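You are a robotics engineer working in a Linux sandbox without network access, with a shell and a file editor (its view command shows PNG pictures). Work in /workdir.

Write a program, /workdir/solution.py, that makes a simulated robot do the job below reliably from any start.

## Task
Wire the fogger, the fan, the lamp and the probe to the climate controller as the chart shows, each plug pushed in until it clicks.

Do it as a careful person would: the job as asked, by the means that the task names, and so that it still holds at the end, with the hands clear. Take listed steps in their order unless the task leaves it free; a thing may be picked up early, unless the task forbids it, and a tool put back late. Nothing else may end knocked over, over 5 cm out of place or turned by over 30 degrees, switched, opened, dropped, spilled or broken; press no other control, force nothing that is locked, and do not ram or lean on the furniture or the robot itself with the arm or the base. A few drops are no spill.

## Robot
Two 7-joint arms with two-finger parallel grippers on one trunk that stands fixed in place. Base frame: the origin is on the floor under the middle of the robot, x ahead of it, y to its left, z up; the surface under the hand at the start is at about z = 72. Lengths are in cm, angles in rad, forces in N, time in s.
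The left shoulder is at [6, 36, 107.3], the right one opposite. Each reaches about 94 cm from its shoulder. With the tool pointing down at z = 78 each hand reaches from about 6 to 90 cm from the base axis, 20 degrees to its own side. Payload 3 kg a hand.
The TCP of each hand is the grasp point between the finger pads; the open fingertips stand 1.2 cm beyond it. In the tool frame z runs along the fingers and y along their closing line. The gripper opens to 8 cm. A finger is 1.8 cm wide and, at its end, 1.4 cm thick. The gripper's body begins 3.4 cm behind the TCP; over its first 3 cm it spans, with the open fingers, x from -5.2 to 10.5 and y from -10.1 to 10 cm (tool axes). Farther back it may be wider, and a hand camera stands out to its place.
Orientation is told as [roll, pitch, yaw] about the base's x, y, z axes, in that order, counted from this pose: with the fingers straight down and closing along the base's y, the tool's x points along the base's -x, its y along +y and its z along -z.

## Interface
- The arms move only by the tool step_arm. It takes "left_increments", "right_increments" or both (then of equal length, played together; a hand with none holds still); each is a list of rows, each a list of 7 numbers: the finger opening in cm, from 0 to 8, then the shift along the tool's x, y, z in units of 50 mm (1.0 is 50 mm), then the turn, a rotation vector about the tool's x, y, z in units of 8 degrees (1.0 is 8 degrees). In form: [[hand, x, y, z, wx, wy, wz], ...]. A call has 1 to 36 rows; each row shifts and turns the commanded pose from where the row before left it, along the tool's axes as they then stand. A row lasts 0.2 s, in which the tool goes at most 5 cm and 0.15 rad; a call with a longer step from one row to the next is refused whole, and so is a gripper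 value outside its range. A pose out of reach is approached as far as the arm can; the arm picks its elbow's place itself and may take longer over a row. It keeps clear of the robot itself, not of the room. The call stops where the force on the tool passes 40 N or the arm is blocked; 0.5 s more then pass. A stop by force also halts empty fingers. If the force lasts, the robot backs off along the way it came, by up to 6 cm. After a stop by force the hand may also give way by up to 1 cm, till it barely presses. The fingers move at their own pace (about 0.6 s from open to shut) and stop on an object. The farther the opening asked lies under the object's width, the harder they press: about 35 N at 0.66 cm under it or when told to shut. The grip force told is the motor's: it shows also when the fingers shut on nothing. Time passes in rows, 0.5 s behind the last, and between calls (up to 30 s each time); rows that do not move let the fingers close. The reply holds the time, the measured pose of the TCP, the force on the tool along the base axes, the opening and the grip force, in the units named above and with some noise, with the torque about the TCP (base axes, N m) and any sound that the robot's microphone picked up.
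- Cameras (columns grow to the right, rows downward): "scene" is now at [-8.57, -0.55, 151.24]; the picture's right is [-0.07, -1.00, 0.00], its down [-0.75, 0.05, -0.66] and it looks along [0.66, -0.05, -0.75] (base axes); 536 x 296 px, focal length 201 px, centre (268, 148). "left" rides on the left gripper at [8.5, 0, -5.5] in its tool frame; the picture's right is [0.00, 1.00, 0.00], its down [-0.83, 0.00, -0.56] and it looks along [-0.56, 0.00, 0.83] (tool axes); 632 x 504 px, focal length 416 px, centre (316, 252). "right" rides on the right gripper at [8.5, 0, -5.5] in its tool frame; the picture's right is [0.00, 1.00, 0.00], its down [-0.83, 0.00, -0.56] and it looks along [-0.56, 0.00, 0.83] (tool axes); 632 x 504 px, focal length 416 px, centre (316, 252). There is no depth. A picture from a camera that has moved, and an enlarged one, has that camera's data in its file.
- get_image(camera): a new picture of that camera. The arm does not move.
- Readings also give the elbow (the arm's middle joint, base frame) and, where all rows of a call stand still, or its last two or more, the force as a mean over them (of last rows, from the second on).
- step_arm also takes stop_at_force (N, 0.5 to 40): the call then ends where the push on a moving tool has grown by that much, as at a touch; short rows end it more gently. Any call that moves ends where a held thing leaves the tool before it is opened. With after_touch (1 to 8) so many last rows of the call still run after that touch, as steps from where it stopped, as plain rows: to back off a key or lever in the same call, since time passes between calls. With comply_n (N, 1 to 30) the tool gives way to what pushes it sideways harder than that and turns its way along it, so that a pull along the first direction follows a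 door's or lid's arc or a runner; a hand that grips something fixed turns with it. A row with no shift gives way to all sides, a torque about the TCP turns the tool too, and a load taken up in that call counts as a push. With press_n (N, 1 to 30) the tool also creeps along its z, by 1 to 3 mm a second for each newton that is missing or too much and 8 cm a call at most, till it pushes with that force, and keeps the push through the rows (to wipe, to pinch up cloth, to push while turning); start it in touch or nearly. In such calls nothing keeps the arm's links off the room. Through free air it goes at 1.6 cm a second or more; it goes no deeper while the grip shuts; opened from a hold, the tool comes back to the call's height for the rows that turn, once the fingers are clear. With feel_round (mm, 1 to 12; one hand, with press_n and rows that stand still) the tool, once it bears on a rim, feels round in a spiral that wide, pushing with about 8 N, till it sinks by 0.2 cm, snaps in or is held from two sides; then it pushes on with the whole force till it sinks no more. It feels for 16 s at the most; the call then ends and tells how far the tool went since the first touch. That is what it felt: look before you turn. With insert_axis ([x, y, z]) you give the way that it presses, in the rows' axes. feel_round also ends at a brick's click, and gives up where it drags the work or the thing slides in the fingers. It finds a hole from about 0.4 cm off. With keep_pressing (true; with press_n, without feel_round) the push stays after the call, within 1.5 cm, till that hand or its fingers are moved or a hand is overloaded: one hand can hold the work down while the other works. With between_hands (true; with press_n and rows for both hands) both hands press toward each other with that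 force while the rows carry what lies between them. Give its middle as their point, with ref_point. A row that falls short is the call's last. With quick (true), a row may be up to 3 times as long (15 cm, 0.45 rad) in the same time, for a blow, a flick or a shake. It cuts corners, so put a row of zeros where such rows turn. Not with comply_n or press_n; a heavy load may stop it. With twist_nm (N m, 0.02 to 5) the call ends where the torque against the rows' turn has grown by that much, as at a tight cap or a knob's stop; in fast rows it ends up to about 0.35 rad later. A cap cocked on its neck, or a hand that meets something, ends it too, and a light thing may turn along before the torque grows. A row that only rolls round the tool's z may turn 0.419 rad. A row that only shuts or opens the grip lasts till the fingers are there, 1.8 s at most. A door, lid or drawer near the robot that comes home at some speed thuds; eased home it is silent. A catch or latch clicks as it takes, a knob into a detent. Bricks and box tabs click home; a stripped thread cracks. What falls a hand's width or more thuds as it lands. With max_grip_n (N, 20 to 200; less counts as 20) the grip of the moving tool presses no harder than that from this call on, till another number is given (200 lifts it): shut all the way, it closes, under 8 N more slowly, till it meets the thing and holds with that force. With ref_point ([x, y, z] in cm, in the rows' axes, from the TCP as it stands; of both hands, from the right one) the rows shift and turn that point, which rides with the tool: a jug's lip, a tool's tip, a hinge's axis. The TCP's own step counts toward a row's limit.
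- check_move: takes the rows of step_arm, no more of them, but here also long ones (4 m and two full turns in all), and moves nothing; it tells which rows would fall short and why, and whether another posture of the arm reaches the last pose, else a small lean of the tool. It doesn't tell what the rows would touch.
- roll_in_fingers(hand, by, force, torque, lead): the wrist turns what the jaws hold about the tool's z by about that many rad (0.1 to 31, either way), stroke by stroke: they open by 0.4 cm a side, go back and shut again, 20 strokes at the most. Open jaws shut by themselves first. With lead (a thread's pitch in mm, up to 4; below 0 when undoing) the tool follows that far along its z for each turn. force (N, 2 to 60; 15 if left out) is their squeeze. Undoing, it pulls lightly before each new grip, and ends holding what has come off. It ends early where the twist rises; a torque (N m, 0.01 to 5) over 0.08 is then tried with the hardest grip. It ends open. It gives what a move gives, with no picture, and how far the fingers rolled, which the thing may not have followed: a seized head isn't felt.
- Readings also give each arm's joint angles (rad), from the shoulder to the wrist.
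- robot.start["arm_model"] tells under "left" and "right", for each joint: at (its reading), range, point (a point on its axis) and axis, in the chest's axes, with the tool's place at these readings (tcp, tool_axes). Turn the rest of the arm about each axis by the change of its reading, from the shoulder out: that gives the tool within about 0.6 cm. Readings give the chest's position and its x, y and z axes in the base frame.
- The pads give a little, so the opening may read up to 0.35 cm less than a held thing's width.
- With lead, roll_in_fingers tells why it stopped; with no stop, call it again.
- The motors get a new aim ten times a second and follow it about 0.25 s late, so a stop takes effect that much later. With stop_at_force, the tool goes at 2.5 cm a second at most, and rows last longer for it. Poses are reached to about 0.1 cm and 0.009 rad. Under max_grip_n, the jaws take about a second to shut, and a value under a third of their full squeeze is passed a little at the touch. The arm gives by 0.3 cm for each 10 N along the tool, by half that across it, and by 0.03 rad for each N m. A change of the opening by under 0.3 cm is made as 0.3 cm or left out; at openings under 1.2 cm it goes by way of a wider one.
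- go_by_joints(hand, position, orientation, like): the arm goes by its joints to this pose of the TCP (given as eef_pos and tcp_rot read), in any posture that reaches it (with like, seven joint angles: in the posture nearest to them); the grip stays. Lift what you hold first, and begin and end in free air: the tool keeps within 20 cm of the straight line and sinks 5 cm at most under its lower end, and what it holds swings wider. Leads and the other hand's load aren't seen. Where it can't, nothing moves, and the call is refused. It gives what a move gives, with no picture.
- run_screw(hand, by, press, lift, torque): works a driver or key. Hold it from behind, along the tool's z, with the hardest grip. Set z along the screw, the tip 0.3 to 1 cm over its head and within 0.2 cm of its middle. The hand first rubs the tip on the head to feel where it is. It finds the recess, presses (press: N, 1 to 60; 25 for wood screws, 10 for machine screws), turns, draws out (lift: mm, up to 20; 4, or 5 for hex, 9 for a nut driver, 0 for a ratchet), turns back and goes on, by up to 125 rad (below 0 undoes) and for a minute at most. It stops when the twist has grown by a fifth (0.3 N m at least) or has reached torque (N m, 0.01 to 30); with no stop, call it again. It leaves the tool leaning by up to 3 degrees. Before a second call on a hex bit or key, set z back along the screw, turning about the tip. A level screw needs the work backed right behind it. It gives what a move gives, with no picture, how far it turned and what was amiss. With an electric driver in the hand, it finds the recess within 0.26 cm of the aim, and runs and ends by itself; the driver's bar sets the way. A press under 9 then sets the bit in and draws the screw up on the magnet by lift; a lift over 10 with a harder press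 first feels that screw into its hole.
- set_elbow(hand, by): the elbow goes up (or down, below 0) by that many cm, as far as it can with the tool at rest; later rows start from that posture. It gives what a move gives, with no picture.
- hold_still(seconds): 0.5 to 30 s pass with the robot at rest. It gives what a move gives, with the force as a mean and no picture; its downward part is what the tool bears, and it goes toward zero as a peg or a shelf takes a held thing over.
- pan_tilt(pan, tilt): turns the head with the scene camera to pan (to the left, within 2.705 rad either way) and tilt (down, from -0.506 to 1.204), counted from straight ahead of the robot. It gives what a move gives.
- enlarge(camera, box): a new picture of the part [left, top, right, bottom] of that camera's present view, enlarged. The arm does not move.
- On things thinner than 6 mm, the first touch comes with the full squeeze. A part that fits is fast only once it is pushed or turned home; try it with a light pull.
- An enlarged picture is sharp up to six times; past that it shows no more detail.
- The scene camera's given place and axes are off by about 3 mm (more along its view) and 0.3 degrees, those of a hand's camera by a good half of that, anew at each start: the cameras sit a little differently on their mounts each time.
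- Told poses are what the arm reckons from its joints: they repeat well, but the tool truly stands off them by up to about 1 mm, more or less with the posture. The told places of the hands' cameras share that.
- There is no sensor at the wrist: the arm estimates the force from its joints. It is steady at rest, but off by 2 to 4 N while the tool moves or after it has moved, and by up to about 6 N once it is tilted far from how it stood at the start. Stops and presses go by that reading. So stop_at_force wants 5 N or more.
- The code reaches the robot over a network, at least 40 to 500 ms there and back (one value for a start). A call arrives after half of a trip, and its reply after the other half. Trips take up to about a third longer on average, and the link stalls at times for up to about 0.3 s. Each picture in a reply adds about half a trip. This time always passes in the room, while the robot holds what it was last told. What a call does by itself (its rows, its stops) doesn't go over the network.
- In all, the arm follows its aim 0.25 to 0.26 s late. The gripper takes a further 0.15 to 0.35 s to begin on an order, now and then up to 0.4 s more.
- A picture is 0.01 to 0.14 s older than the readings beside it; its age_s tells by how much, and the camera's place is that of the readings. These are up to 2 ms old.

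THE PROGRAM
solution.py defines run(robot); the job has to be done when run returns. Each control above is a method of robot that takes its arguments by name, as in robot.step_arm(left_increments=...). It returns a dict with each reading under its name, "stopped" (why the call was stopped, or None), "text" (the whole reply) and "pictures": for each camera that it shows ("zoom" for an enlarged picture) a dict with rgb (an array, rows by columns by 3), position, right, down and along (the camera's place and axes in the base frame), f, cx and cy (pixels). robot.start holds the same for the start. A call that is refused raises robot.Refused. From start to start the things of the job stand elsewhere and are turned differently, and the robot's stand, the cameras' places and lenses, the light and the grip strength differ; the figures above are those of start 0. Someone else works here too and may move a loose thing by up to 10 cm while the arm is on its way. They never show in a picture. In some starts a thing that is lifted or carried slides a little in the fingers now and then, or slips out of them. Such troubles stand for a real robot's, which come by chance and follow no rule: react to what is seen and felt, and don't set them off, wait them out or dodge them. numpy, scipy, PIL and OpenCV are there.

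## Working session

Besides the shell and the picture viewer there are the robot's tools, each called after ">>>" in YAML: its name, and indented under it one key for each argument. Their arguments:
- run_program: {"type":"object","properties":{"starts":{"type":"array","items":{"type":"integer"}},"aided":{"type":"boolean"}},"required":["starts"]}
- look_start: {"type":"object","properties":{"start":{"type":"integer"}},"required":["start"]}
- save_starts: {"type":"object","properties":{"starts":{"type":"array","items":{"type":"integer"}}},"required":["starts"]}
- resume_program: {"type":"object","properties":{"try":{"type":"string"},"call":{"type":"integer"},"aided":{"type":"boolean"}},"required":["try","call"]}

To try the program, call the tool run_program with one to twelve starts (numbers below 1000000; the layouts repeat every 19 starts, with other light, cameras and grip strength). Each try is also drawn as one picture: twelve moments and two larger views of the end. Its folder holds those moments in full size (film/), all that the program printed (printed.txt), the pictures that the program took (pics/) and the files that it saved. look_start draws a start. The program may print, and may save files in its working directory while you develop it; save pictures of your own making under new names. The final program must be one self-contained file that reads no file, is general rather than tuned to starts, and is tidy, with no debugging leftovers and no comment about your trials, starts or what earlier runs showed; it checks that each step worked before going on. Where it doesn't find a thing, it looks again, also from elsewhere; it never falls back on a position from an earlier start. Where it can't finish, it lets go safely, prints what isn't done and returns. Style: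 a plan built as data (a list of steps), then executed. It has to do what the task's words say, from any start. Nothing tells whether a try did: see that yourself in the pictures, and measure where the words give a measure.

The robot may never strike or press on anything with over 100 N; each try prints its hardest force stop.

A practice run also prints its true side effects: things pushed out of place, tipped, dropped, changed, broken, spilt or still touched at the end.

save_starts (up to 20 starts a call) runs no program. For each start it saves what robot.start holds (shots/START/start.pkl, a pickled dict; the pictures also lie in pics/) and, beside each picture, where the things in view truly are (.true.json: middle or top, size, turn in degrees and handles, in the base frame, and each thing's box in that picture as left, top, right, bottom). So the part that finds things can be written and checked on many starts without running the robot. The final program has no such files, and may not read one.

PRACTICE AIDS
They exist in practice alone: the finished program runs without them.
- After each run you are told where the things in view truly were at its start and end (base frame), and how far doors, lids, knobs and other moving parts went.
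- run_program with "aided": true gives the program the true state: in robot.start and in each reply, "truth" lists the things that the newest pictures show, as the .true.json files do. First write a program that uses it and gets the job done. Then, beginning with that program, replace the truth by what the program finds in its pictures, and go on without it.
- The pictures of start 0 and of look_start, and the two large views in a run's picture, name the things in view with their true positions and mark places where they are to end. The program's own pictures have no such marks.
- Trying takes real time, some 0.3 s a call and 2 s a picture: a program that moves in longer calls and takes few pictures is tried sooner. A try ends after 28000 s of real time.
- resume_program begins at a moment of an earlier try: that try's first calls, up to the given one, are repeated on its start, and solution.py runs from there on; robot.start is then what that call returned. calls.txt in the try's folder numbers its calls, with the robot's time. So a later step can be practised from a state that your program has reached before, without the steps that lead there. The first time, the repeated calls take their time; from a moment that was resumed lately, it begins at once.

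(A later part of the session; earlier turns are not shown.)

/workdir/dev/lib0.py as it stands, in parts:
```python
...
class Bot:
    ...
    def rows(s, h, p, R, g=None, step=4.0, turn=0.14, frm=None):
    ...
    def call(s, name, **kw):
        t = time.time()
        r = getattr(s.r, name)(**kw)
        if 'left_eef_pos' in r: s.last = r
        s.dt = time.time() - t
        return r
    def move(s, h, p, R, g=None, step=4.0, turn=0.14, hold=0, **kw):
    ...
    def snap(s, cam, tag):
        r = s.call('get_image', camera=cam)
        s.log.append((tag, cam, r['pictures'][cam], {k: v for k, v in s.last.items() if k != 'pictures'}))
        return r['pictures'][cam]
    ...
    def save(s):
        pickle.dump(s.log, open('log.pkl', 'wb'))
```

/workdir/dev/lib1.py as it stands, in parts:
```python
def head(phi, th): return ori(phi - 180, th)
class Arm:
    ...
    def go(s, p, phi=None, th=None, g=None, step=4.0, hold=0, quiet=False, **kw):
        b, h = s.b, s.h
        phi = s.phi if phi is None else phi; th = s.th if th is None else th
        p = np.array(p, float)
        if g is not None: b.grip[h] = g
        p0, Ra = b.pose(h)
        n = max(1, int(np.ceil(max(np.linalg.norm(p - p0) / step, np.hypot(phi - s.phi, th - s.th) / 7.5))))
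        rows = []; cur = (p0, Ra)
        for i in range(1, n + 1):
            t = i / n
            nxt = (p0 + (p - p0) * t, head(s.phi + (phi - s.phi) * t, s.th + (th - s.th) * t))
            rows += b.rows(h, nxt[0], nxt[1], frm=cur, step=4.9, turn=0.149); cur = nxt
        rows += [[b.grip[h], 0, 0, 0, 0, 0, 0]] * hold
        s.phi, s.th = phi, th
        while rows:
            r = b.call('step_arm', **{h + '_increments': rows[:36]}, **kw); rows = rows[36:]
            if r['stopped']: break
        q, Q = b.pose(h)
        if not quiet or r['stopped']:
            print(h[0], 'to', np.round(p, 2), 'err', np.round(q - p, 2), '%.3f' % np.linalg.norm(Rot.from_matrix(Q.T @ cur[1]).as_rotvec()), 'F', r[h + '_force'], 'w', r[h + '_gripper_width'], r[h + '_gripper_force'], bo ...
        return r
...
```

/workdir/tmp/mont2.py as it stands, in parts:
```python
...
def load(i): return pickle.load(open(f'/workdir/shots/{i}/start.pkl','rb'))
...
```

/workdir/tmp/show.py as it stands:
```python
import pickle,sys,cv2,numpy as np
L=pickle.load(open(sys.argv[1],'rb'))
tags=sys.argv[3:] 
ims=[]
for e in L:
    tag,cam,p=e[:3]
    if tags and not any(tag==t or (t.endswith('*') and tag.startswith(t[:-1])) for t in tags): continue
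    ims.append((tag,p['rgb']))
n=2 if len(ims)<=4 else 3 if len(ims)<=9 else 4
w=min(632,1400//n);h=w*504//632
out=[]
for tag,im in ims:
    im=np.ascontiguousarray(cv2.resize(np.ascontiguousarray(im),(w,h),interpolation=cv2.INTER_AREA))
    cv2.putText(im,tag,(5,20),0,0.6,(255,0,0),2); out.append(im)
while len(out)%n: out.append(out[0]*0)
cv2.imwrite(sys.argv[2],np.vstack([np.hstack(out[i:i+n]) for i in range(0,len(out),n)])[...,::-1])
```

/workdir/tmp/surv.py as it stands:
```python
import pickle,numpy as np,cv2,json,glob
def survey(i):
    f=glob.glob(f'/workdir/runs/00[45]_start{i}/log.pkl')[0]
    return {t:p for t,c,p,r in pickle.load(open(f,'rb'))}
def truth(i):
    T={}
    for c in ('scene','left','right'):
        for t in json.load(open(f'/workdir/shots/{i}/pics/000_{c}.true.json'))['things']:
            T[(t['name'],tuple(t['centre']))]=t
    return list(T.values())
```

```bash
cd /workdir; d=$(ls -d runs/*_start0 | tail -1); cat $d/printed.txt | cut -c1-300; python3 tmp/show.py $d/log.pkl tmp/a.png
```

```text
r0 [('red plug', [60.0, 37.3, 72.7], 5.0, 90, [72.0, 73.4]), ('red plug', [70.7, -32.6, 72.7], -171.0, 90, [72.0, 73.4])]
r to [ 71.6 -31.8  74.2] err [ 0.13 -0.02  0.18] 0.007 F [-0.4, 1.3, -2.6] w 0.0 27.6 True j [-0.2  0.9  0.2  1.7 -2.7  0.2 -0.6] t 10.3 real 2.3 
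r to [ 67.73 -31.82  74.38] err [-0.01  0.02  0.21] 0.014 F [2.4, 2.8, 1.5] w 0.0 26.8 False j [-0.3  0.8  0.3  1.9 -2.8  0.3 -0.5] t 11.7 real 4.0 
r to [ 59.72 -31.8   74.59] err [ 0.17 -0.01  0.3 ] 0.008 F [7.4, 4.6, 10.4] w 0.0 27.6 False j [-0.4  0.6  0.4  2.2 -2.9  0.5 -0.5] t 14.2 real 8.0 
r3 [('red plug', [60.0, 37.3, 72.7], 5.0, 90, [72.0, 73.4]), ('red plug', [59.8, -32.3, 72.7], 162.0, 90, [72.0, 73.4])]
g0 [('green plug', [72.5, 30.1, 72.7], -4.0, 90, [72.0, 73.4])]
l to [71.65 29.5  74.2 ] err [-2.42 -0.03  3.9 ] 0.004 F [-1.2, 1.6, -3.1] w 0.0 26.3 False j [-0.8  1.   0.9  2.1 -2.9  0.7 -0.9] t 27.2 real 0.6 left hand out of reach, approached as far as the arm can: row 1 (row 1: joint 5 at its end (1 is at the shoulder); short by 0.3 cm and 0.0 rad)
l to [66.23 29.47 78.  ] err [1.74 0.05 0.16] 0.011 F [-1.3, 1.5, -3.9] w 0.0 26.6 False j [-0.9  1.   0.9  2.1 -2.9  0.7 -0.9] t 28.5 real 1.0 left hand out of reach, approached as far as the arm can: row 3 (row 3: joint 5 at its end (1 is at the shoulder); short by 0.4 cm and 0.0 rad)
g2 [('yellow plug', [66.5, 27.0, 72.7], -7.0, 90, [72.0, 73.4]), ('yellow plug', [58.1, -36.2, 72.7], 173.0, 90, [72.0, 73.4]), ('green plug', [72.5, 30.1, 72.7], -4.0, 90, [72.0, 73.4])]
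l to [71.6 29.2 74.1] err [0.04 0.04 0.79] 0.005 F [-0.6, 1.6, -0.8] w 0.0 26.5 True j [-0.7  1.1  0.8  1.9 -2.5  0.5 -1.2] t 33.1 real 1.4 
l to [65.64 29.24 74.89] err [ 0.04 -0.01 -0.02] 0.011 F [-2.3, 0.3, -1.8] w 0.0 0.2 True j [-0.8  1.   0.8  2.1 -2.6  0.6 -1.1] t 35.2 real 3.5 stops so far: 1, the hardest at 40 N
l to [57.68 29.23 74.87] err [0.04 0.01 0.  ] 0.007 F [-2.1, 2.4, -1.5] w 0.0 0.0 False j [-0.9  0.9  0.9  2.3 -2.7  0.7 -0.9] t 37.6 real 1.8 stops so far: 1, the hardest at 40 N
g5 [('yellow plug', [66.6, 27.0, 72.7], -8.0, 90, [72.0, 73.4]), ('yellow plug', [58.1, -36.2, 72.7], 173.0, 90, [72.0, 73.4]), ('red plug', [60.0, 37.3, 72.7], 5.0, 90, [72.0, 73.4]), ('red plug', [59.8, -32.3, 72.7], 162.0, 90, [72.0, 73.4]), ('green plug', [72.4, 30.1, 72.7], -4.0, 90, [72.0, 73.
```

View /workdir/tmp/a.png

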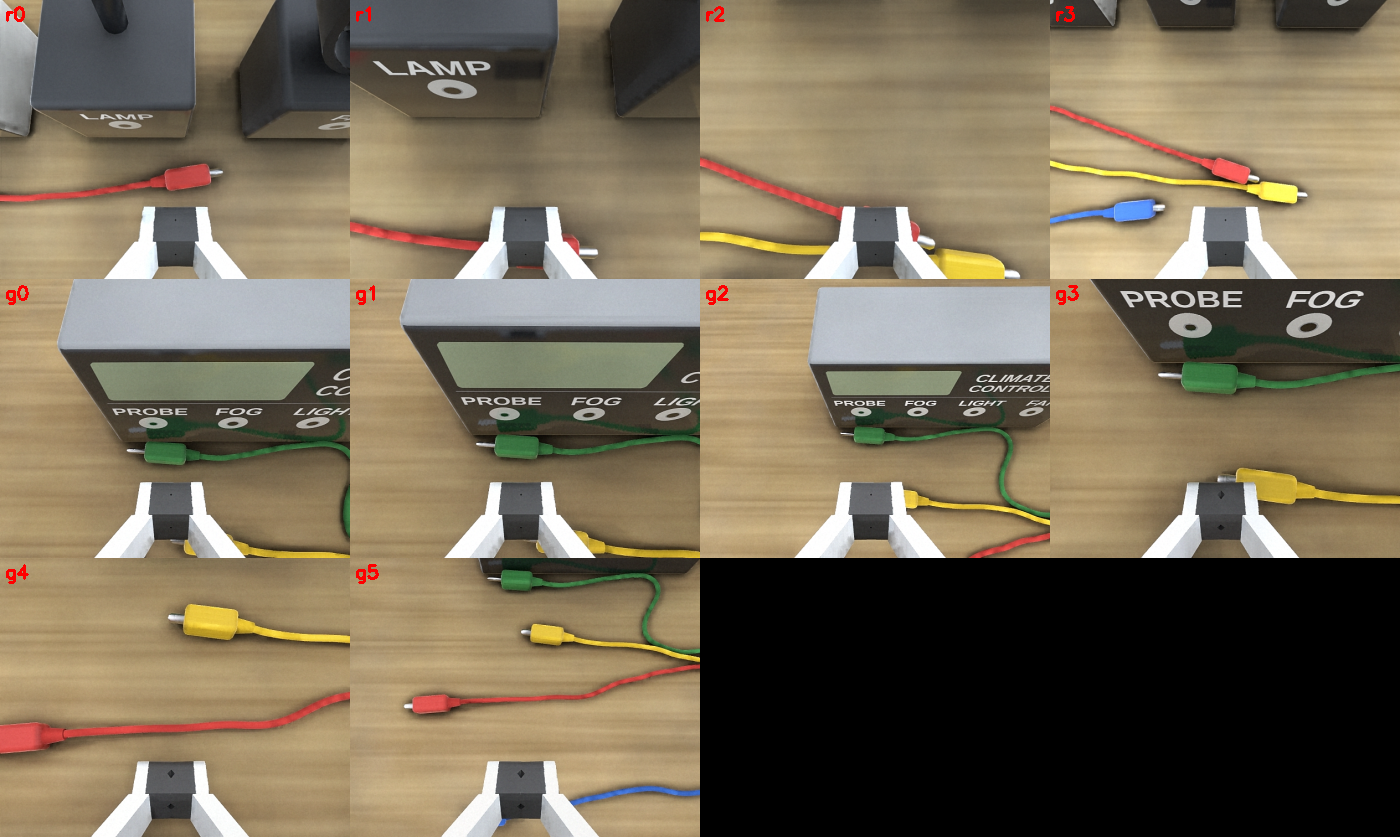

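```bash
cd /workdir
cat > dev/kin.py <<'E'
import numpy as np, pickle
from scipy.spatial.transform import Rotation as Rot
exec(open('/workdir/dev/lib0.py').read()); exec(open('/workdir/dev/lib1.py').read())
S = pickle.load(open('/workdir/shots/0/start.pkl', 'rb'))
def rod(a, t):
    K = np.array([[0, -a[2], a[1]], [a[2], 0, -a[0]], [-a[1], a[0], 0]])
    return np.eye(3) + np.sin(t) * K + (1 - np.cos(t)) * K @ K
class Kin:
    def __init__(s, h):
        m = S['arm_model'][h]; s.at = np.array(m['at']); s.lo, s.hi = np.array(m['range']).T
        s.pt = np.array(m['point']) + [0, 0, 107.3]; s.ax = np.array(m['axis']); s.ax /= np.linalg.norm(s.ax, axis=1)[:, None]
        s.tcp = np.array(m['tcp']) + [0, 0, 107.3]; s.R = np.array(m['tool_axes']).T
    def fk(s, q):
        R = np.eye(3); t = np.zeros(3); P = []; A = []
        for i in range(7):
            P.append(R @ s.pt[i] + t); A.append(R @ s.ax[i])
            Q = rod(s.ax[i], q[i] - s.at[i]); t = R @ (s.pt[i] - Q @ s.pt[i]) + t; R = R @ Q
        return R @ s.tcp + t, R @ s.R, np.array(P), np.array(A)
    def ik(s, p, R, q, it=40, fix=None):
        q = q.copy()
        for _ in range(it):
            x, Q, P, A = s.fk(q)
            e = np.r_[(p - x) / 30, Rot.from_matrix(R @ Q.T).as_rotvec()]
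            if np.linalg.norm(e) < 1e-4: return q
            J = np.vstack([np.cross(A, x - P).T / 30, A.T])
            if fix is not None: J[:, fix] = 0
            dq = J.T @ np.linalg.solve(J @ J.T + 1e-4 * np.eye(6), e)
            q += dq * min(1, 0.4 / np.abs(dq).max())
        return None
if __name__ == '__main__':
    K = Kin('left')
    for th in (45, 38):
      for p in ([52, 20, 77], [61, 5, 77], [61, 22, 77], [61, 40, 77], [61, 56, 77], [71, 5, 77], [71, 22, 77], [71, 40, 77], [71, 56, 77]):
        print(th, p)
        for name, q0 in (('plain', [0, .6, 0, 2, 0, -.2, -3.1]), ('flip', [0, .6, 0, 2, -2.8, .4, -.3])):
            out = []
            for j3 in (-1, -.5, 0, .5, 1):
                q = np.array(q0, float); q[2] = j3; q[0] = -j3 * .8
                q = K.ik(np.array(p, float), head(0, th), q, fix=2)
                if q is None: out.append('none'); continue
                P = K.fk(q)[2]
                out.append('%s%.1f,%.2f,%.1f w%.0f' % (' ' if (q > K.lo).all() and (q < K.hi).all() else '!', q[4], q[5], q[6], P[4][2] - 72))
            print('   %-5s' % name, ' | '.join(out))
E
python3 dev/kin.py
```

```text
45 [52, 20, 77]
   plain !-0.3,-0.84,-1.7 w19 | !0.2,-0.83,-2.6 w14 | !0.5,-0.93,-3.0 w13 | !0.6,-1.10,-3.5 w14 | !0.5,-1.41,-4.1 w16
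   flip  !-3.5,0.38,1.6 w19 |  -2.7,0.40,0.2 w26 |  -2.6,0.52,-0.2 w26 |  -2.6,0.65,-0.5 w25 |  -2.6,0.92,-0.9 w23
45 [61, 5, 77]
   plain  -0.5,-0.39,-1.5 w20 |  0.6,-0.40,-2.8 w14 | !1.0,-0.61,-3.5 w14 | !1.0,-0.89,-3.8 w15 | !0.8,-1.22,-4.2 w17
   flip  none |  -2.1,0.16,-0.3 w25 |  -2.1,0.41,-0.6 w25 |  -2.2,0.65,-0.8 w24 |  -2.3,1.01,-1.1 w22
45 [61, 22, 77]
   plain !-0.4,-0.77,-1.8 w18 | !0.1,-0.71,-2.6 w14 | !0.4,-0.77,-3.1 w13 | !0.6,-0.91,-3.6 w14 | !0.6,-1.18,-4.2 w17
   flip  !-3.6,0.40,1.7 w19 | !-2.9,0.27,0.3 w26 |  -2.7,0.38,-0.3 w26 |  -2.5,0.53,-0.7 w25 |  -2.5,0.83,-1.2 w22
45 [61, 40, 77]
   plain !-0.5,-1.09,-2.0 w17 | !-0.3,-0.90,-2.7 w14 | !-0.1,-0.83,-3.1 w13 | !0.1,-0.84,-3.7 w14 | !0.4,-0.97,-4.4 w18
   flip  !-3.6,0.69,1.3 w21 | !-3.5,0.45,0.6 w25 | !-3.3,0.38,0.1 w26 | !-3.0,0.37,-0.5 w25 |  -2.7,0.56,-1.4 w21
45 [61, 56, 77]
   plain !-0.7,-1.21,-2.1 w17 | !-0.7,-0.91,-2.6 w14 | !-0.6,-0.72,-3.1 w13 | !-0.2,-0.61,-3.7 w14 | !0.4,-0.64,-4.6 w19
   flip  !-3.8,0.90,1.1 w22 | !-3.9,0.58,0.7 w24 | !-3.8,0.39,0.4 w25 | !-3.6,0.21,-0.1 w26 |  -2.5,0.32,-1.9 w17
45 [71, 5, 77]
   plain  -1.5,-0.31,-0.6 w25 |  0.7,-0.24,-2.9 w14 | !1.4,-0.47,-4.0 w16 | !1.2,-0.74,-4.2 w17 | !0.9,-1.02,-4.5 w18
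   flip   -1.5,-0.31,-0.6 w25 |  -1.7,0.04,-0.8 w24 |  -1.9,0.31,-0.9 w23 |  -2.1,0.57,-1.1 w22 |  -2.3,0.91,-1.4 w21
45 [71, 22, 77]
   plain !-0.6,-0.63,-1.6 w19 |  -0.1,-0.52,-2.5 w15 |  0.4,-0.57,-3.3 w13 | !0.7,-0.72,-3.9 w15 | !0.7,-0.98,-4.4 w18
   flip  !-3.9,0.38,1.9 w18 | !-3.2,0.08,0.6 w25 |  -2.5,0.21,-0.5 w25 |  -2.4,0.42,-1.0 w23 |  -2.4,0.75,-1.4 w21
45 [71, 40, 77]
   plain !-0.7,-0.89,-1.8 w18 | !-0.5,-0.68,-2.5 w15 | !-0.1,-0.60,-3.1 w13 | !0.3,-0.63,-3.8 w15 | !0.6,-0.79,-4.5 w18
   flip  !-3.8,0.62,1.5 w20 | !-3.7,0.32,0.9 w24 | !-3.3,0.18,0.2 w26 |  -2.8,0.22,-0.8 w24 |  -2.5,0.51,-1.7 w19
45 [71, 56, 77]
   plain !-0.8,-1.00,-1.9 w18 | !-0.9,-0.73,-2.3 w15 |  -0.7,-0.52,-2.9 w14 | !-0.1,-0.44,-3.7 w14 | !0.7,-0.52,-4.8 w20
   flip  !-3.9,0.81,1.4 w21 | !-4.0,0.48,1.0 w23 | !-4.0,0.24,0.7 w25 | !-3.5,0.00,-0.2 w26 |  -2.3,0.31,-2.1 w16
38 [52, 20, 77]
   plain !-0.4,-0.74,-1.8 w20 | !0.1,-0.68,-2.6 w17 | !0.5,-0.75,-3.1 w16 | !0.7,-0.91,-3.5 w16 | !0.7,-1.25,-4.1 w18
   flip  !-3.8,0.40,1.9 w20 |  -2.8,0.23,0.2 w27 |  -2.5,0.36,-0.3 w26 |  -2.4,0.50,-0.6 w26 |  -2.4,0.81,-1.0 w24
38 [61, 5, 77]
   plain  -1.2,-0.35,-0.9 w25 |  0.5,-0.26,-2.8 w16 | !1.3,-0.46,-3.8 w17 | !1.2,-0.76,-4.0 w18 | !1.0,-1.12,-4.3 w19
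   flip   -1.2,-0.35,-0.9 w25 |  -1.8,0.04,-0.7 w26 |  -1.9,0.30,-0.9 w25 |  -2.0,0.56,-1.0 w24 |  -2.2,0.93,-1.2 w23
38 [61, 22, 77]
   plain !-0.7,-0.68,-1.7 w21 |  -0.1,-0.55,-2.6 w17 | !0.4,-0.59,-3.2 w16 | !0.7,-0.74,-3.7 w17 | !0.8,-1.05,-4.3 w19
   flip  none | !-3.2,0.10,0.6 w26 |  -2.5,0.22,-0.4 w26 |  -2.4,0.41,-0.9 w25 |  -2.3,0.76,-1.3 w23
38 [61, 40, 77]
   plain !-0.7,-0.96,-2.0 w19 | !-0.5,-0.72,-2.6 w17 | !-0.1,-0.65,-3.1 w16 | !0.3,-0.67,-3.7 w17 | !0.7,-0.85,-4.4 w20
   flip  !-3.9,0.64,1.4 w22 | !-3.7,0.32,0.8 w25 | !-3.3,0.19,0.1 w27 |  -2.8,0.23,-0.7 w25 |  -2.4,0.54,-1.6 w21
38 [61, 56, 77]
   plain !-0.9,-1.09,-2.0 w19 | !-0.9,-0.74,-2.5 w17 |  -0.7,-0.54,-3.0 w16 | !-0.1,-0.46,-3.7 w17 | !0.7,-0.56,-4.7 w21
   flip  !-4.0,0.82,1.3 w23 | !-4.1,0.46,0.9 w25 | !-4.0,0.24,0.6 w26 | !-3.5,0.03,-0.2 w27 |  -2.2,0.38,-2.2 w18
38 [71, 5, 77]
   plain  -2.1,-0.50,0.0 w27 |  0.7,-0.08,-3.0 w16 | !2.2,-0.47,-4.9 w22 | !1.6,-0.69,-4.6 w21 | !1.2,-0.97,-4.7 w21
   flip   -2.1,-0.50,0.0 w27 |  -1.0,-0.04,-1.5 w22 |  -1.6,0.24,-1.3 w23 |  -1.8,0.51,-1.3 w23 |  -2.1,0.87,-1.5 w22
38 [71, 22, 77]
   plain  -1.0,-0.58,-1.3 w23 |  -0.3,-0.37,-2.4 w18 |  0.6,-0.39,-3.4 w16 | !1.0,-0.57,-4.1 w18 | !1.0,-0.89,-4.6 w21
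   flip  !-4.2,0.44,2.1 w18 | !-4.1,0.04,1.6 w21 |  -2.2,0.09,-0.9 w25 |  -2.1,0.35,-1.2 w23 |  -2.2,0.72,-1.6 w21
38 [71, 40, 77]
   plain !-0.9,-0.81,-1.7 w21 |  -0.7,-0.52,-2.3 w18 |  -0.1,-0.43,-3.1 w16 | !0.5,-0.47,-4.0 w18 | !0.9,-0.71,-4.7 w21
   flip  !-4.0,0.62,1.7 w21 | !-4.0,0.25,1.3 w23 | !-3.6,0.00,0.5 w26 |  -2.3,0.15,-1.3 w23 |  -2.2,0.53,-1.9 w20
38 [71, 56, 77]
   plain !-1.0,-0.93,-1.7 w21 | !-1.2,-0.60,-2.0 w19 |  -1.0,-0.35,-2.6 w17 | !0.2,-0.29,-3.9 w17 | !1.2,-0.49,-5.2 w24
   flip  !-4.1,0.78,1.5 w22 | !-4.3,0.41,1.3 w23 | !-4.4,0.14,1.0 w24 |  -2.0,-0.02,-1.9 w19 |  -2.0,0.39,-2.3 w18
```

```bash
cd /workdir; cat > tmp/k2.py <<'E'
import sys; sys.path.insert(0,'dev')
from kin import *
K=Kin('left')
def best(p,R,seed):
    q=K.ik(np.array(p,float),R,np.array(seed,float))
    if q is None: return None
    res=[]
    for sg in (1,-1):
        c=q.copy()
        for k in range(45):
            x,Q,P,A=K.fk(c); J=np.vstack([np.cross(A,x-P).T/30,A.T]); n=np.linalg.svd(J)[2][-1]
            n*=np.sign(n[2])*sg if k==0 else np.sign(n@pn); pn=n
            res.append((min((c-K.lo).min(),(K.hi-c).min()),c.copy(),P[3],P[4]))
            c=K.ik(np.array(p,float),R,c+0.08*n,it=6)
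            if c is None: break
    ok=[r for r in res if r[0]>0.12 and r[1][4]<0]
    if not ok: return None
    return min(ok,key=lambda r:abs(r[1][2]))
for th in (45,40):
  print('tilt',th)
  for x in (48,53,57,61,66,71):
    o=[]
    for y in (1,15,30,40,48,56):
        r=best([x,y,77],head(0,th),[-.6,.8,.8,2,-2.5,.5,-1.2])
        o.append('%2d:'%y+('  none          ' if r is None else 'j3 %4.1f ez%3.0f w%2.0f'%(r[1][2],r[2][2],r[3][2]-72)))
    print(x,' | '.join(o))
E
python3 tmp/k2.py
cat > dev/e5.py <<'E'
def run(robot):
    b = Bot(robot); A = Arm(b, 'left'); B = Arm(b, 'right')
    B.go([45, -45, 84], -90, 45, g=3)
    for y in (-56, -48):
        B.go([48, y, 82], -45, 45)
        B.go([53, y, 80], 0, 45)
        B.go([53, y, 77], 0, 45)
        B.go([61, y, 77], 0, 45)
        B.go([66, y, 77], 0, 45)
        B.go([45, -45, 84], -90, 45, g=3)
    B.go([53, -7, 80], 0, 45)
    B.go([66, -7, 77], 0, 45)
    B.go([35, -20, 80], -90, 45)
    B.go([31, -20, 76], -130, 45)
    B.go([40, -55, 76], -150, 45)
    B.go([45, -30, 100], -180, 0)
    A.go([45, 35, 84], 90, 45, g=3)
    for y in (36, 1):
        A.go([53, y, 80], 0, 45)
        A.go([53, y, 77], 0, 45)
        A.go([66, y, 77], 0, 45)
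        A.go([45, 35, 84], 90, 45, g=3)
    r = robot.check_move(left_increments=b.rows('left', np.array([71., 41, 77]), head(0, 45)))
    print(r)
E
sed -i "s/b.dt, extra(r))/b.dt, r[h + '_elbow'], extra(r))/" dev/lib1.py; cat dev/lib0.py dev/lib1.py dev/e5.py > solution.py
```

```text
tilt 45
48  1:j3 -0.0 ez130 w25 | 15:j3 -0.0 ez133 w26 | 30:  none           | 40:  none           | 48:j3  1.0 ez102 w16 | 56:j3  1.0 ez114 w18
53  1:j3  0.0 ez128 w25 | 15:j3 -0.0 ez131 w26 | 30:j3  1.0 ez125 w23 | 40:  none           | 48:j3  1.0 ez113 w18 | 56:j3  1.0 ez116 w19
57  1:j3  0.0 ez127 w25 | 15:j3 -0.0 ez130 w25 | 30:j3  0.8 ez128 w24 | 40:j3  1.0 ez116 w20 | 48:j3  1.0 ez116 w20 | 56:j3  0.9 ez117 w19
61  1:j3  0.0 ez125 w24 | 15:j3  0.0 ez128 w25 | 30:j3  0.5 ez128 w25 | 40:j3  0.9 ez121 w22 | 48:j3  0.9 ez118 w21 | 56:j3  0.9 ez117 w20
66  1:j3  0.0 ez123 w24 | 15:j3 -0.0 ez126 w25 | 30:j3  0.3 ez127 w25 | 40:j3  0.8 ez122 w23 | 48:j3  0.8 ez119 w21 | 56:j3  0.8 ez118 w21
71  1:j3  0.0 ez120 w23 | 15:j3 -0.0 ez123 w25 | 30:j3  0.2 ez124 w25 | 40:j3  0.5 ez122 w24 | 48:j3  0.6 ez120 w23 | 56:j3  0.6 ez117 w22
tilt 40
48  1:j3 -0.0 ez130 w26 | 15:j3  0.0 ez133 w26 | 30:j3  0.8 ez132 w25 | 40:j3  1.0 ez102 w18 | 48:j3  1.0 ez119 w20 | 56:j3  0.9 ez120 w20
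53  1:j3 -0.0 ez128 w25 | 15:j3  0.0 ez131 w26 | 30:j3  0.6 ez131 w26 | 40:j3  0.9 ez125 w23 | 48:j3  0.9 ez122 w22 | 56:j3  0.9 ez121 w21
57  1:j3 -0.0 ez127 w25 | 15:j3  0.0 ez130 w26 | 30:j3  0.4 ez130 w26 | 40:j3  0.8 ez126 w24 | 48:j3  0.9 ez123 w22 | 56:j3  0.8 ez121 w22
61  1:j3 -0.0 ez125 w24 | 15:j3  0.0 ez128 w26 | 30:j3  0.2 ez129 w26 | 40:j3  0.7 ez126 w24 | 48:j3  0.7 ez124 w23 | 56:j3  0.7 ez121 w22
66  1:j3 -0.0 ez123 w24 | 15:j3 -0.0 ez126 w25 | 30:j3  0.1 ez127 w26 | 40:j3  0.5 ez125 w25 | 48:j3  0.6 ez123 w24 | 56:j3  0.6 ez120 w23
71  1:j3  0.0 ez120 w23 | 15:j3  0.0 ez123 w24 | 30:j3 -0.0 ez124 w26 | 40:j3  0.3 ez123 w25 | 48:j3  0.4 ez121 w24 | 56:j3  0.4 ez118 w23
```

>>> run_program:
  starts: [14]

```text
start 14: the program ran to its end; ended at 68 s after 29 calls; force stops 0; side effects: pressed on wall right with the arm or base; picture: runs/008_start14/film.png
truly, at the start (base frame, cm): blue lead middle [57.3, 16.4, 72.2]; blue plug middle [57.6, 44.8, 72.7], turned -1.0 degrees; blue plug middle [56.8, -12.1, 72.7], turned 179.0 degrees; yellow lead middle [68.7, -1.5, 72.2]; yellow plug middle [68.7, 30.4, 72.7], turned 0.0 degrees; yellow plug middle [68.8, -33.5, 72.7], turned -180.0 degrees; red lead middle [50.2, 23.3, 72.2]; red plug middle [51.3, 58.7, 72.7], turned -2.0 degrees; green lead middle [72.9, 30.4, 72.5]; green plug middle [74.6, 52.2, 72.7], turned 0.0 degrees
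truly, at the end (base frame, cm): blue lead middle [57.3, 16.4, 72.2]; blue plug middle [57.6, 44.8, 72.7], turned -1.0 degrees; yellow lead middle [68.7, -1.5, 72.2]; yellow plug middle [68.7, 30.4, 72.7], turned 0.0 degrees; red lead middle [50.2, 23.3, 72.2]; red plug middle [51.3, 58.7, 72.7], turned -2.0 degrees; green lead middle [72.9, 30.4, 72.5]; green plug middle [74.6, 52.2, 72.7], turned 0.0 degrees
1.9 [20.0, 32.89, 136.61] the right forearm leant on something, up to 16 N | hardest press of base, trunk or arm so far: 119 N | stops so far: 16
l to [53. 36. 80.] err [-0.08  0.08 -0.06] 0.009 F [-1.1, 1.1, -1.1] w 2.98 0.1 True j [-1.1  0.6  0.9  2.5 -2.8  0.5 -0.8] t 53.5 real 1.9 [21.8, 52.62, 130.61] the right forearm leant on something, up to 24 N | hardest press of base, trunk or arm so far: 119 N | stops so far: 17
l to [53. 36. 77.] err [ 0.02 -0.02  0.03] 0.010 F [-0.1, 1.4, -0.3] w 2.98 0.0 True j [-1.1  0.8  0.9  2.5 -2.8  0.6 -0.9] t 54.7 real 0.7 [22.51, 56.49, 126.61] the right forearm leant on something, up to 20 N | hardest press of base, trunk or arm so far: 119 N | stops so far: 18
l to [66. 36. 77.] err [ 0.04 -0.01 -0.08] 0.002 F [-1.5, -0.2, -0.2] w 2.98 0.1 False j [-0.9  0.9  0.8  2.1 -2.7  0.5 -1.1] t 56.1 real 0.7 [28.41, 54.68, 121.9] the right forearm leant on something, up to 10 N | hardest press of base, trunk or arm so far: 119 N | stops so far: 18
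l to [45. 35. 84.] err [-0.09 -0.05  0.07] 0.003 F [0.9, -0.1, 0.1] w 2.98 0.0 False j [-0.9  0.6  1.2  2.5 -1.3  1.4 -0.3] t 59.2 real 1.7 [23.68, 46.49, 132.7] the right forearm leant on something, up to 5 N | hardest press of base, trunk or arm so far: 119 N | stops so far: 18
l to [53.  1. 80.] err [-0.02 -0.04  0.  ] 0.005 F [-1.3, 0.9, 1.0] w 2.98 0.0 False j [-0.3  0.9  1.   2.2 -2.2  1.1 -1. ] t 62.2 real 1.6 [34.41, 37.19, 123.49] the right forearm leant on something, up to 7 N | hardest press of base, trunk or arm so far: 119 N | stops so far: 18
l to [53.  1. 77.] err [ 0.    0.05 -0.04] 0.007 F [-0.3, -0.1, -0.1] w 2.98 0.1 False j [-0.2  1.   0.9  2.2 -2.2  1.1 -0.9] t 63.2 real 0.5 [35.39, 36.49, 121.6] the right forearm leant on something, up to 6 N | hardest press of base, trunk or arm so far: 119 N | stops so far: 18
l to [66.  1. 77.] err [ 0.02  0.01 -0.01] 0.007 F [-2.8, 0.3, -1.3] w 2.98 0.1 False j [-0.2  1.1  0.9  1.8 -2.2  0.9 -1.2] t 64.7 real 0.8 [37.29, 36.6, 116.79] the right forearm leant on something, up to 5 N | hardest press of base, trunk or arm so far: 119 N | stops so far: 18
l to [45. 35. 84.] err [-0.18 -0.02  0.01] 0.009 F [1.7, -1.9, 0.7] w 2.98 0.1 False j [-0.9  0.5  1.2  2.5 -1.3  1.4 -0.3] t 67.7 real 1.7 [23.6, 46.49, 132.68] the right forearm leant on something, up to 9 N | hardest press of base, trunk or arm so far: 119 N | stops so far: 18
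{'stopped': None, 'text': 'every row is in reach', 'every row is in reach': '', 'pictures': {}}
```

```bash
cd /workdir; d=$(ls -d runs/*_start14 | tail -1); cat $d/printed.txt | sed 's/ F \[[^]]*\] w [0-9.]* [0-9.]*//; s/real [0-9.]*//' | head -14| cut -c1-300
```

```text
r to [ 45. -45.  84.] err [-0.04 -0.1  -0.01] 0.005 False j [ 0.1  0.2 -0.1  2.6 -1.2  0.8 -0.5] t 3.4  [19.4, -35.41, 137.09] 
r to [ 48. -56.  82.] err [0.07 0.1  0.06] 0.002 False j [-0.1  0.3 -0.3  2.5 -2.6  0.4 -0.2] t 5.2  [21.78, -40.5, 135.5] 
r to [ 53. -56.  80.] err [-2.01  0.74  0.83] 0.319 True j [-1.5  0.7  0.9  2.4 -2.8  0.4 -0.9] t 9.0  [13.29, -58.9, 129.4] the right forearm leant on something, up to 81 N | hardest press of base, trunk or arm so far: 67 N | stops so far: 1
r to [ 53. -56.  77.] err [-2.05  0.77  3.78] 0.316 True j [-1.5  0.6  0.9  2.4 -2.9  0.4 -0.9] t 10.7  [14.07, -58.1, 130.01] the right forearm leant on something, up to 36 N | hardest press of base, trunk or arm so far: 67 N | stops so far: 2
r to [ 61. -56.  77.] err [-9.79  1.49  3.66] 0.289 True j [-1.5  0.7  0.9  2.4 -2.8  0.4 -0.9] t 13.2  [13.6, -58.99, 129.19] the right forearm leant on something, up to 101 N | hardest press of base, trunk or arm so far: 88 N | stops so far: 3
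r to [ 66. -56.  77.] err [-14.77   1.8    3.68] 0.270 True j [-1.5  0.7  0.9  2.4 -2.8  0.4 -0.9] t 16.3  [13.71, -59.0, 129.2] the right forearm leant on something, up to 75 N | hardest press of base, trunk or arm so far: 88 N | stops so far: 4
r to [ 45. -45.  84.] err [ 6.23 -7.92 -3.35] 1.308 True j [-1.5  0.7  1.   2.4 -2.8  0.5 -0.9] t 18.5  [13.99, -58.7, 129.4] the right forearm leant on something, up to 53 N | hardest press of base, trunk or arm so far: 88 N | stops so far: 5
r to [ 48. -48.  82.] err [-0.05  0.03  0.03] 0.007 False j [-1.4  0.5  1.1  2.7 -2.3  0.8 -0.7] t 21.8  [15.72, -52.91, 133.51] hardest press of base, trunk or arm so far: 88 N | stops so far: 5
r to [ 53. -48.  80.] err [-1.63  0.37  0.59] 0.252 True j [-1.4  0.6  1.   2.5 -2.8  0.6 -0.9] t 25.5  [15.6, -57.52, 129.89] the right forearm leant on something, up to 87 N | hardest press of base, trunk or arm so far: 88 N | stops so far: 6
r to [ 53. -48.  77.] err [-1.32  0.93  3.03] 0.180 True j [-1.4  0.7  1.   2.5 -2.9  0.5 -0.9] t 27.9  [15.91, -58.29, 129.0] the right forearm leant on something, up to 124 N | hardest press of base, trunk or arm so far: 119 N | stops so far: 7
r to [ 61. -48.  77.] err [-9.28  1.13  2.86] 0.168 True j [-1.4  0.7  1.   2.5 -2.9  0.5 -0.9] t 30.2  [15.8, -58.7, 128.6] the right forearm leant on something, up to 77 N | hardest press of base, trunk or arm so far: 119 N | stops so far: 8
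r to [ 66. -48.  77.] err [-14.38   1.24   2.85] 0.182 True j [-1.4  0.7  1.   2.5 -2.9  0.5 -0.9] t 32.5  [16.02, -58.52, 128.8] the right forearm leant on something, up to 79 N | hardest press of base, trunk or arm so far: 119 N | stops so far: 9
r to [ 45. -45.  84.] err [ 6.48 -1.33 -4.09] 1.408 True j [-1.5  0.7  1.   2.5 -2.8  0.5 -1. ] t 33.7  [15.5, -59.11, 128.29] the right forearm leant on something, up to 48 N | hardest press of base, trunk or arm so far: 119 N | stops so far: 10
r to [53. -7. 80.] err [ -1.55 -39.44  -0.17] 0.171 True j [-1.5  0.7  1.   2.5 -2.8  0.5 -1. ] t 34.6  [15.52, -59.09, 128.41] the right forearm leant on something, up to 40 N | hardest press of base, trunk or arm so far: 119 N | stops so far: 11
```

View /workdir/runs/008_start14/film.png

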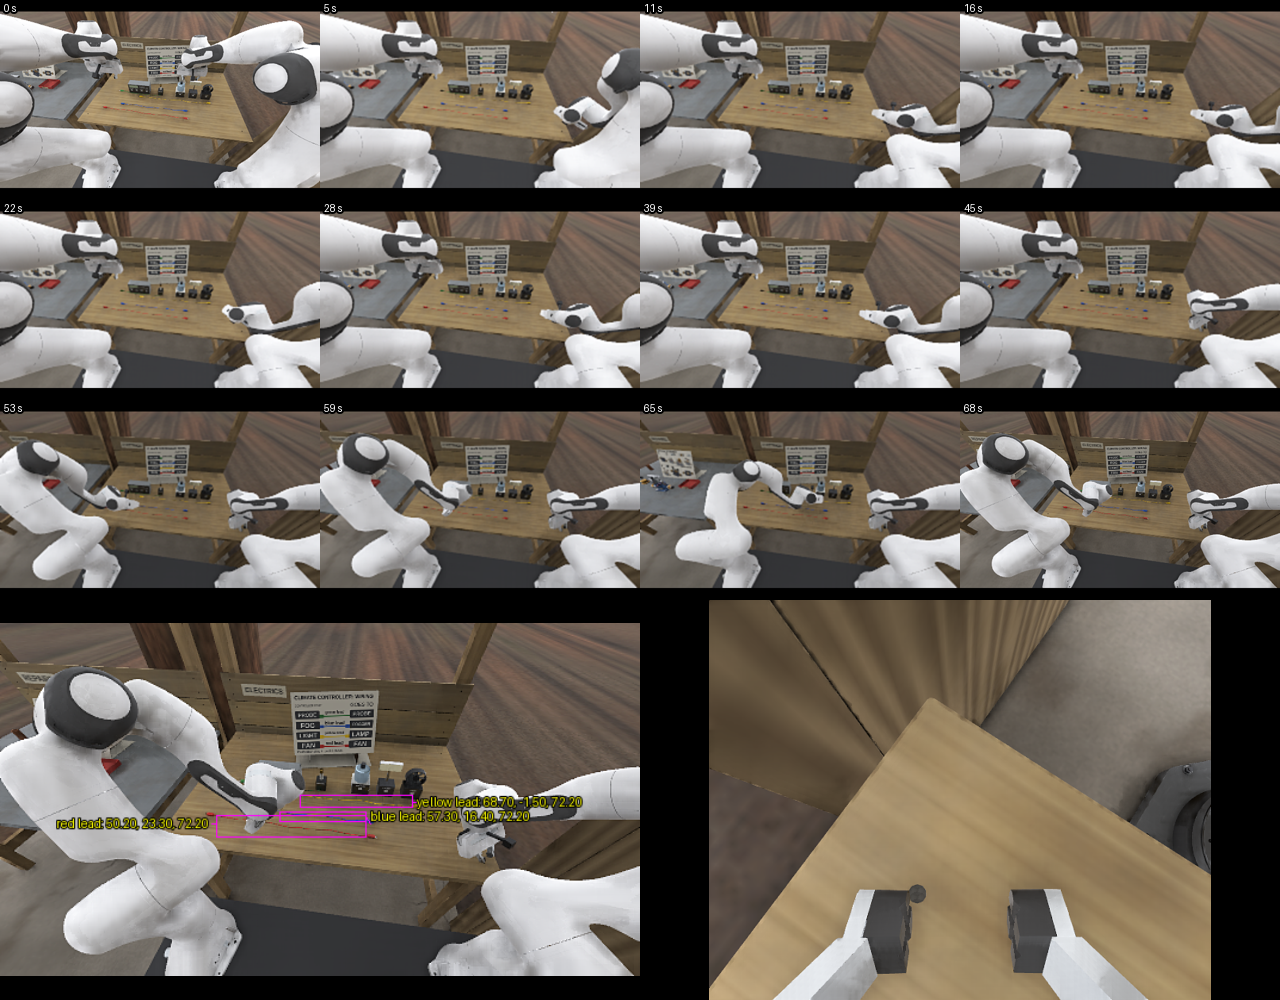

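```bash
cd /workdir
cat > dev/e6.py <<'E'
def run(robot):
    b = Bot(robot)
    for pan, tilt in ((-0.9, 0.5), (-1.6, 0.6), (-2.3, 0.6), (1.3, 0.5)):
        b.call('pan_tilt', pan=pan, tilt=tilt); b.snap('scene', 'p%.1f' % pan)
    b.save()
E
cat dev/lib0.py dev/lib1.py dev/e6.py > solution.py
```

```text
(no output)
```

>>> run_program:
  starts: [14,4]

```text
start 14: the program ran to its end; ended at 9 s after 8 calls; force stops 0; side effects: none; picture: runs/009_start14/film.png
truly, at the start (base frame, cm): blue lead middle [57.3, 16.4, 72.2]; blue plug middle [57.6, 44.8, 72.7], turned -1.0 degrees; blue plug middle [56.8, -12.1, 72.7], turned 179.0 degrees; yellow lead middle [68.7, -1.5, 72.2]; yellow plug middle [68.7, 30.4, 72.7], turned 0.0 degrees; yellow plug middle [68.8, -33.5, 72.7], turned -180.0 degrees; red lead middle [50.2, 23.3, 72.2]; red plug middle [51.3, 58.7, 72.7], turned -2.0 degrees; green lead middle [72.9, 30.4, 72.5]; green plug middle [74.6, 52.2, 72.7], turned 0.0 degrees
truly, at the end (base frame, cm): blue lead middle [57.3, 16.4, 72.2]; blue plug middle [57.6, 44.8, 72.7], turned -1.0 degrees; blue plug middle [56.8, -12.1, 72.7], turned 179.0 degrees; yellow lead middle [68.7, -1.5, 72.2]; yellow plug middle [68.7, 30.4, 72.7], turned 0.0 degrees; yellow plug middle [68.8, -33.5, 72.7], turned -180.0 degrees; red lead middle [50.2, 23.3, 72.2]; red plug middle [51.3, 58.7, 72.7], turned -2.0 degrees; green lead middle [72.9, 30.4, 72.5]; green plug middle [74.6, 52.2, 72.7], turned 0.0 degrees

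start 4: the program ran to its end; ended at 8 s after 8 calls; force stops 0; side effects: none; picture: runs/009_start4/film.png
truly, at the start (base frame, cm): blue lead middle [47.8, -7.9, 72.2]; blue plug middle [41.9, 19.9, 72.7], turned 8.0 degrees; blue plug middle [54.0, -35.7, 72.7], turned -167.0 degrees; yellow lead middle [48.3, -21.9, 72.3]; yellow plug middle [52.2, 9.3, 72.7], turned 4.0 degrees; yellow plug middle [46.5, -53.5, 72.7], turned 173.0 degrees; red lead middle [46.0, -2.7, 72.3]; red plug middle [48.9, 32.4, 72.7], turned -5.0 degrees; red plug middle [42.7, -37.9, 72.7], turned 175.0 degrees; green lead middle [59.2, -2.2, 72.3]; green plug middle [62.2, 16.1, 72.7], turned -6.0 degrees
truly, at the end (base frame, cm): blue lead middle [47.8, -7.9, 72.2]; blue plug middle [54.0, -35.7, 72.7], turned -167.0 degrees; yellow lead middle [48.3, -21.9, 72.3]; yellow plug middle [46.5, -53.5, 72.7], turned 173.0 degrees; red lead middle [46.0, -2.7, 72.3]; green lead middle [59.2, -2.2, 72.3]; green plug middle [62.2, 16.1, 72.7], turned -6.0 degrees
```

```bash
cd /workdir; cat > tmp/w.py <<'E'
import pickle,cv2,numpy as np
rows=[]
for s in (14,4):
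    L=pickle.load(open(f'runs/009_start{s}/log.pkl','rb'))
    ims=[e[2]['rgb'] for e in L]
    rows+= [np.hstack(ims[:2]),np.hstack(ims[2:])]
    for e in L: print(s,e[0],{k:(np.round(v,3).tolist() if k!='rgb' else 0) for k,v in e[2].items() if k in('position','f')})
cv2.imwrite('tmp/a.png',np.vstack(rows)[...,::-1])
E
python3 tmp/w.py
```

```text
14 p-0.9 {'position': [-10.75, -7.12, 154.18], 'f': 193.6}
14 p-1.6 {'position': [-16.65, -8.83, 153.28], 'f': 193.6}
14 p-2.3 {'position': [-22.29, -6.59, 153.28], 'f': 193.6}
14 p1.3 {'position': [-13.98, 8.77, 154.19], 'f': 193.6}
4 p-0.9 {'position': [-10.74, -7.12, 154.2], 'f': 223.4}
4 p-1.6 {'position': [-16.66, -8.83, 153.27], 'f': 223.4}
4 p-2.3 {'position': [-22.28, -6.59, 153.27], 'f': 223.4}
4 p1.3 {'position': [-13.96, 8.77, 154.19], 'f': 223.4}
```

View /workdir/tmp/a.png

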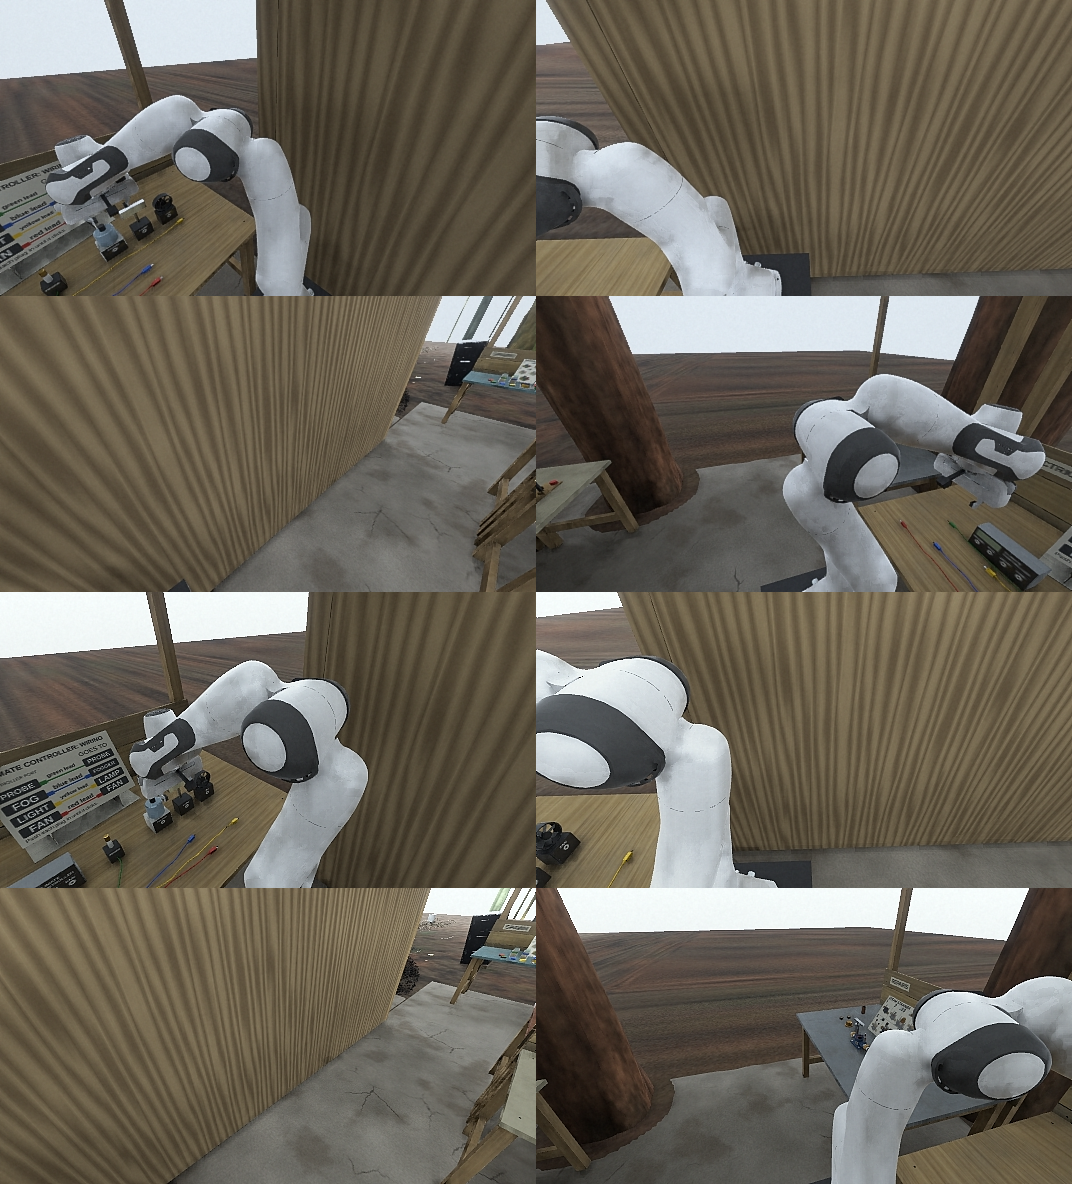

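```bash
cd /workdir; cat > tmp/w2.py <<'E'
import sys; sys.path.insert(0,'dev'); sys.path.insert(0,'tmp')
from kin import *
from surv import *
def onz(p,u,v,z):
    d=p['along']+p['right']*(u-p['cx'])/p['f']+p['down']*(v-p['cy'])/p['f']; return (p['position']+d*(z-p['position'][2])/d[2]).round(0)
L=pickle.load(open('runs/009_start14/log.pkl','rb'));print('wall14',onz(L[1][2],820-536,276,0),onz(L[1][2],1060-536,268,0),'table corner',onz(L[0][2],252,222,72))
L=pickle.load(open('runs/009_start4/log.pkl','rb'));print('wall4',onz(L[1][2],740-536,850-592,0),onz(L[1][2],1060-536,840-592,0))
p=pickle.load(open('shots/0/start.pkl','rb'))['pictures']['scene']
print('table0',onz(p,106,203,72),onz(p,409,184,72),onz(p,152,97,72),onz(p,352,92,72))
K=Kin('left')
exec(open('tmp/k2.py').read().split("K=Kin('left')")[1].split('for th in')[0])
for rho in (0,12,20):
  print('roll',rho)
  for x in (53,56,61,71):
    o=[]
    for y in (20,30,36,41,46,51,56):
        R=Rot.from_euler('x',rho*D).as_matrix()@head(0,45)
        r=best([x,y,77],R,[-.6,.8,.8,2,-2.5,.5,-1.2])
        o.append('%2d:'%y+('  none       ' if r is None else 'j3 %4.1f ey%3.0f'%(r[1][2],r[2][1])))
    print(x,' | '.join(o))
E
python3 tmp/w2.py
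```

```text
wall14 [-30. -71.   0.] [-207.  -71.    0.] table corner [ 39. -57.  72.]
wall4 [ 26. -96.   0.] [-207.  -97.    0.]
table0 [35. 65. 72.] [ 35. -68.  72.] [114.  70.  72.] [110. -68.  72.]
roll 0
53 20:j3 -0.0 ey 28 | 30:j3  1.0 ey 56 | 36:  none        | 41:  none        | 46:j3  1.1 ey 68 | 51:j3  1.0 ey 68 | 56:j3  1.0 ey 68
56 20:j3  0.0 ey 29 | 30:j3  0.8 ey 50 | 36:j3  1.0 ey 65 | 41:j3  1.1 ey 67 | 46:j3  1.0 ey 67 | 51:j3  1.0 ey 67 | 56:j3  1.0 ey 67
61 20:j3  0.0 ey 30 | 30:j3  0.5 ey 44 | 36:j3  0.9 ey 57 | 41:j3  0.9 ey 62 | 46:j3  1.0 ey 64 | 51:j3  0.9 ey 65 | 56:j3  0.9 ey 65
71 20:j3  0.0 ey 31 | 30:j3  0.2 ey 38 | 36:j3  0.4 ey 45 | 41:j3  0.5 ey 51 | 46:j3  0.6 ey 55 | 51:j3  0.6 ey 57 | 56:j3  0.6 ey 59
roll 12
53 20:j3 -0.0 ey 27 | 30:j3 -0.0 ey 33 | 36:j3  0.6 ey 47 | 41:  none        | 46:  none        | 51:  none        | 56:j3  1.1 ey 68
56 20:j3 -0.0 ey 28 | 30:j3 -0.0 ey 32 | 36:j3  0.4 ey 42 | 41:j3  1.0 ey 62 | 46:  none        | 51:j3  1.1 ey 68 | 56:j3  1.0 ey 68
61 20:j3 -0.0 ey 28 | 30:j3 -0.0 ey 33 | 36:j3  0.1 ey 38 | 41:j3  0.6 ey 50 | 46:j3  0.9 ey 60 | 51:j3  0.9 ey 63 | 56:j3  0.9 ey 65
71 20:j3  0.0 ey 30 | 30:j3 -0.0 ey 34 | 36:j3  0.0 ey 37 | 41:j3  0.1 ey 40 | 46:j3  0.3 ey 47 | 51:j3  0.5 ey 52 | 56:j3  0.5 ey 56
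roll 20
53 20:j3  0.0 ey 27 | 30:j3 -0.0 ey 32 | 36:j3  0.0 ey 35 | 41:j3  0.7 ey 50 | 46:  none        | 51:  none        | 56:  none       
56 20:j3 -0.0 ey 27 | 30:j3  0.0 ey 32 | 36:j3 -0.0 ey 35 | 41:j3  0.3 ey 43 | 46:  none        | 51:  none        | 56:  none       
61 20:j3 -0.0 ey 27 | 30:j3  0.0 ey 33 | 36:j3  0.0 ey 35 | 41:j3 -0.0 ey 38 | 46:j3  0.6 ey 51 | 51:j3  0.9 ey 62 | 56:j3  1.0 ey 66
71 20:j3 -0.0 ey 29 | 30:j3 -0.0 ey 33 | 36:j3  0.0 ey 36 | 41:j3  0.0 ey 39 | 46:j3 -0.0 ey 40 | 51:j3  0.2 ey 47 | 56:j3  0.4 ey 53
```

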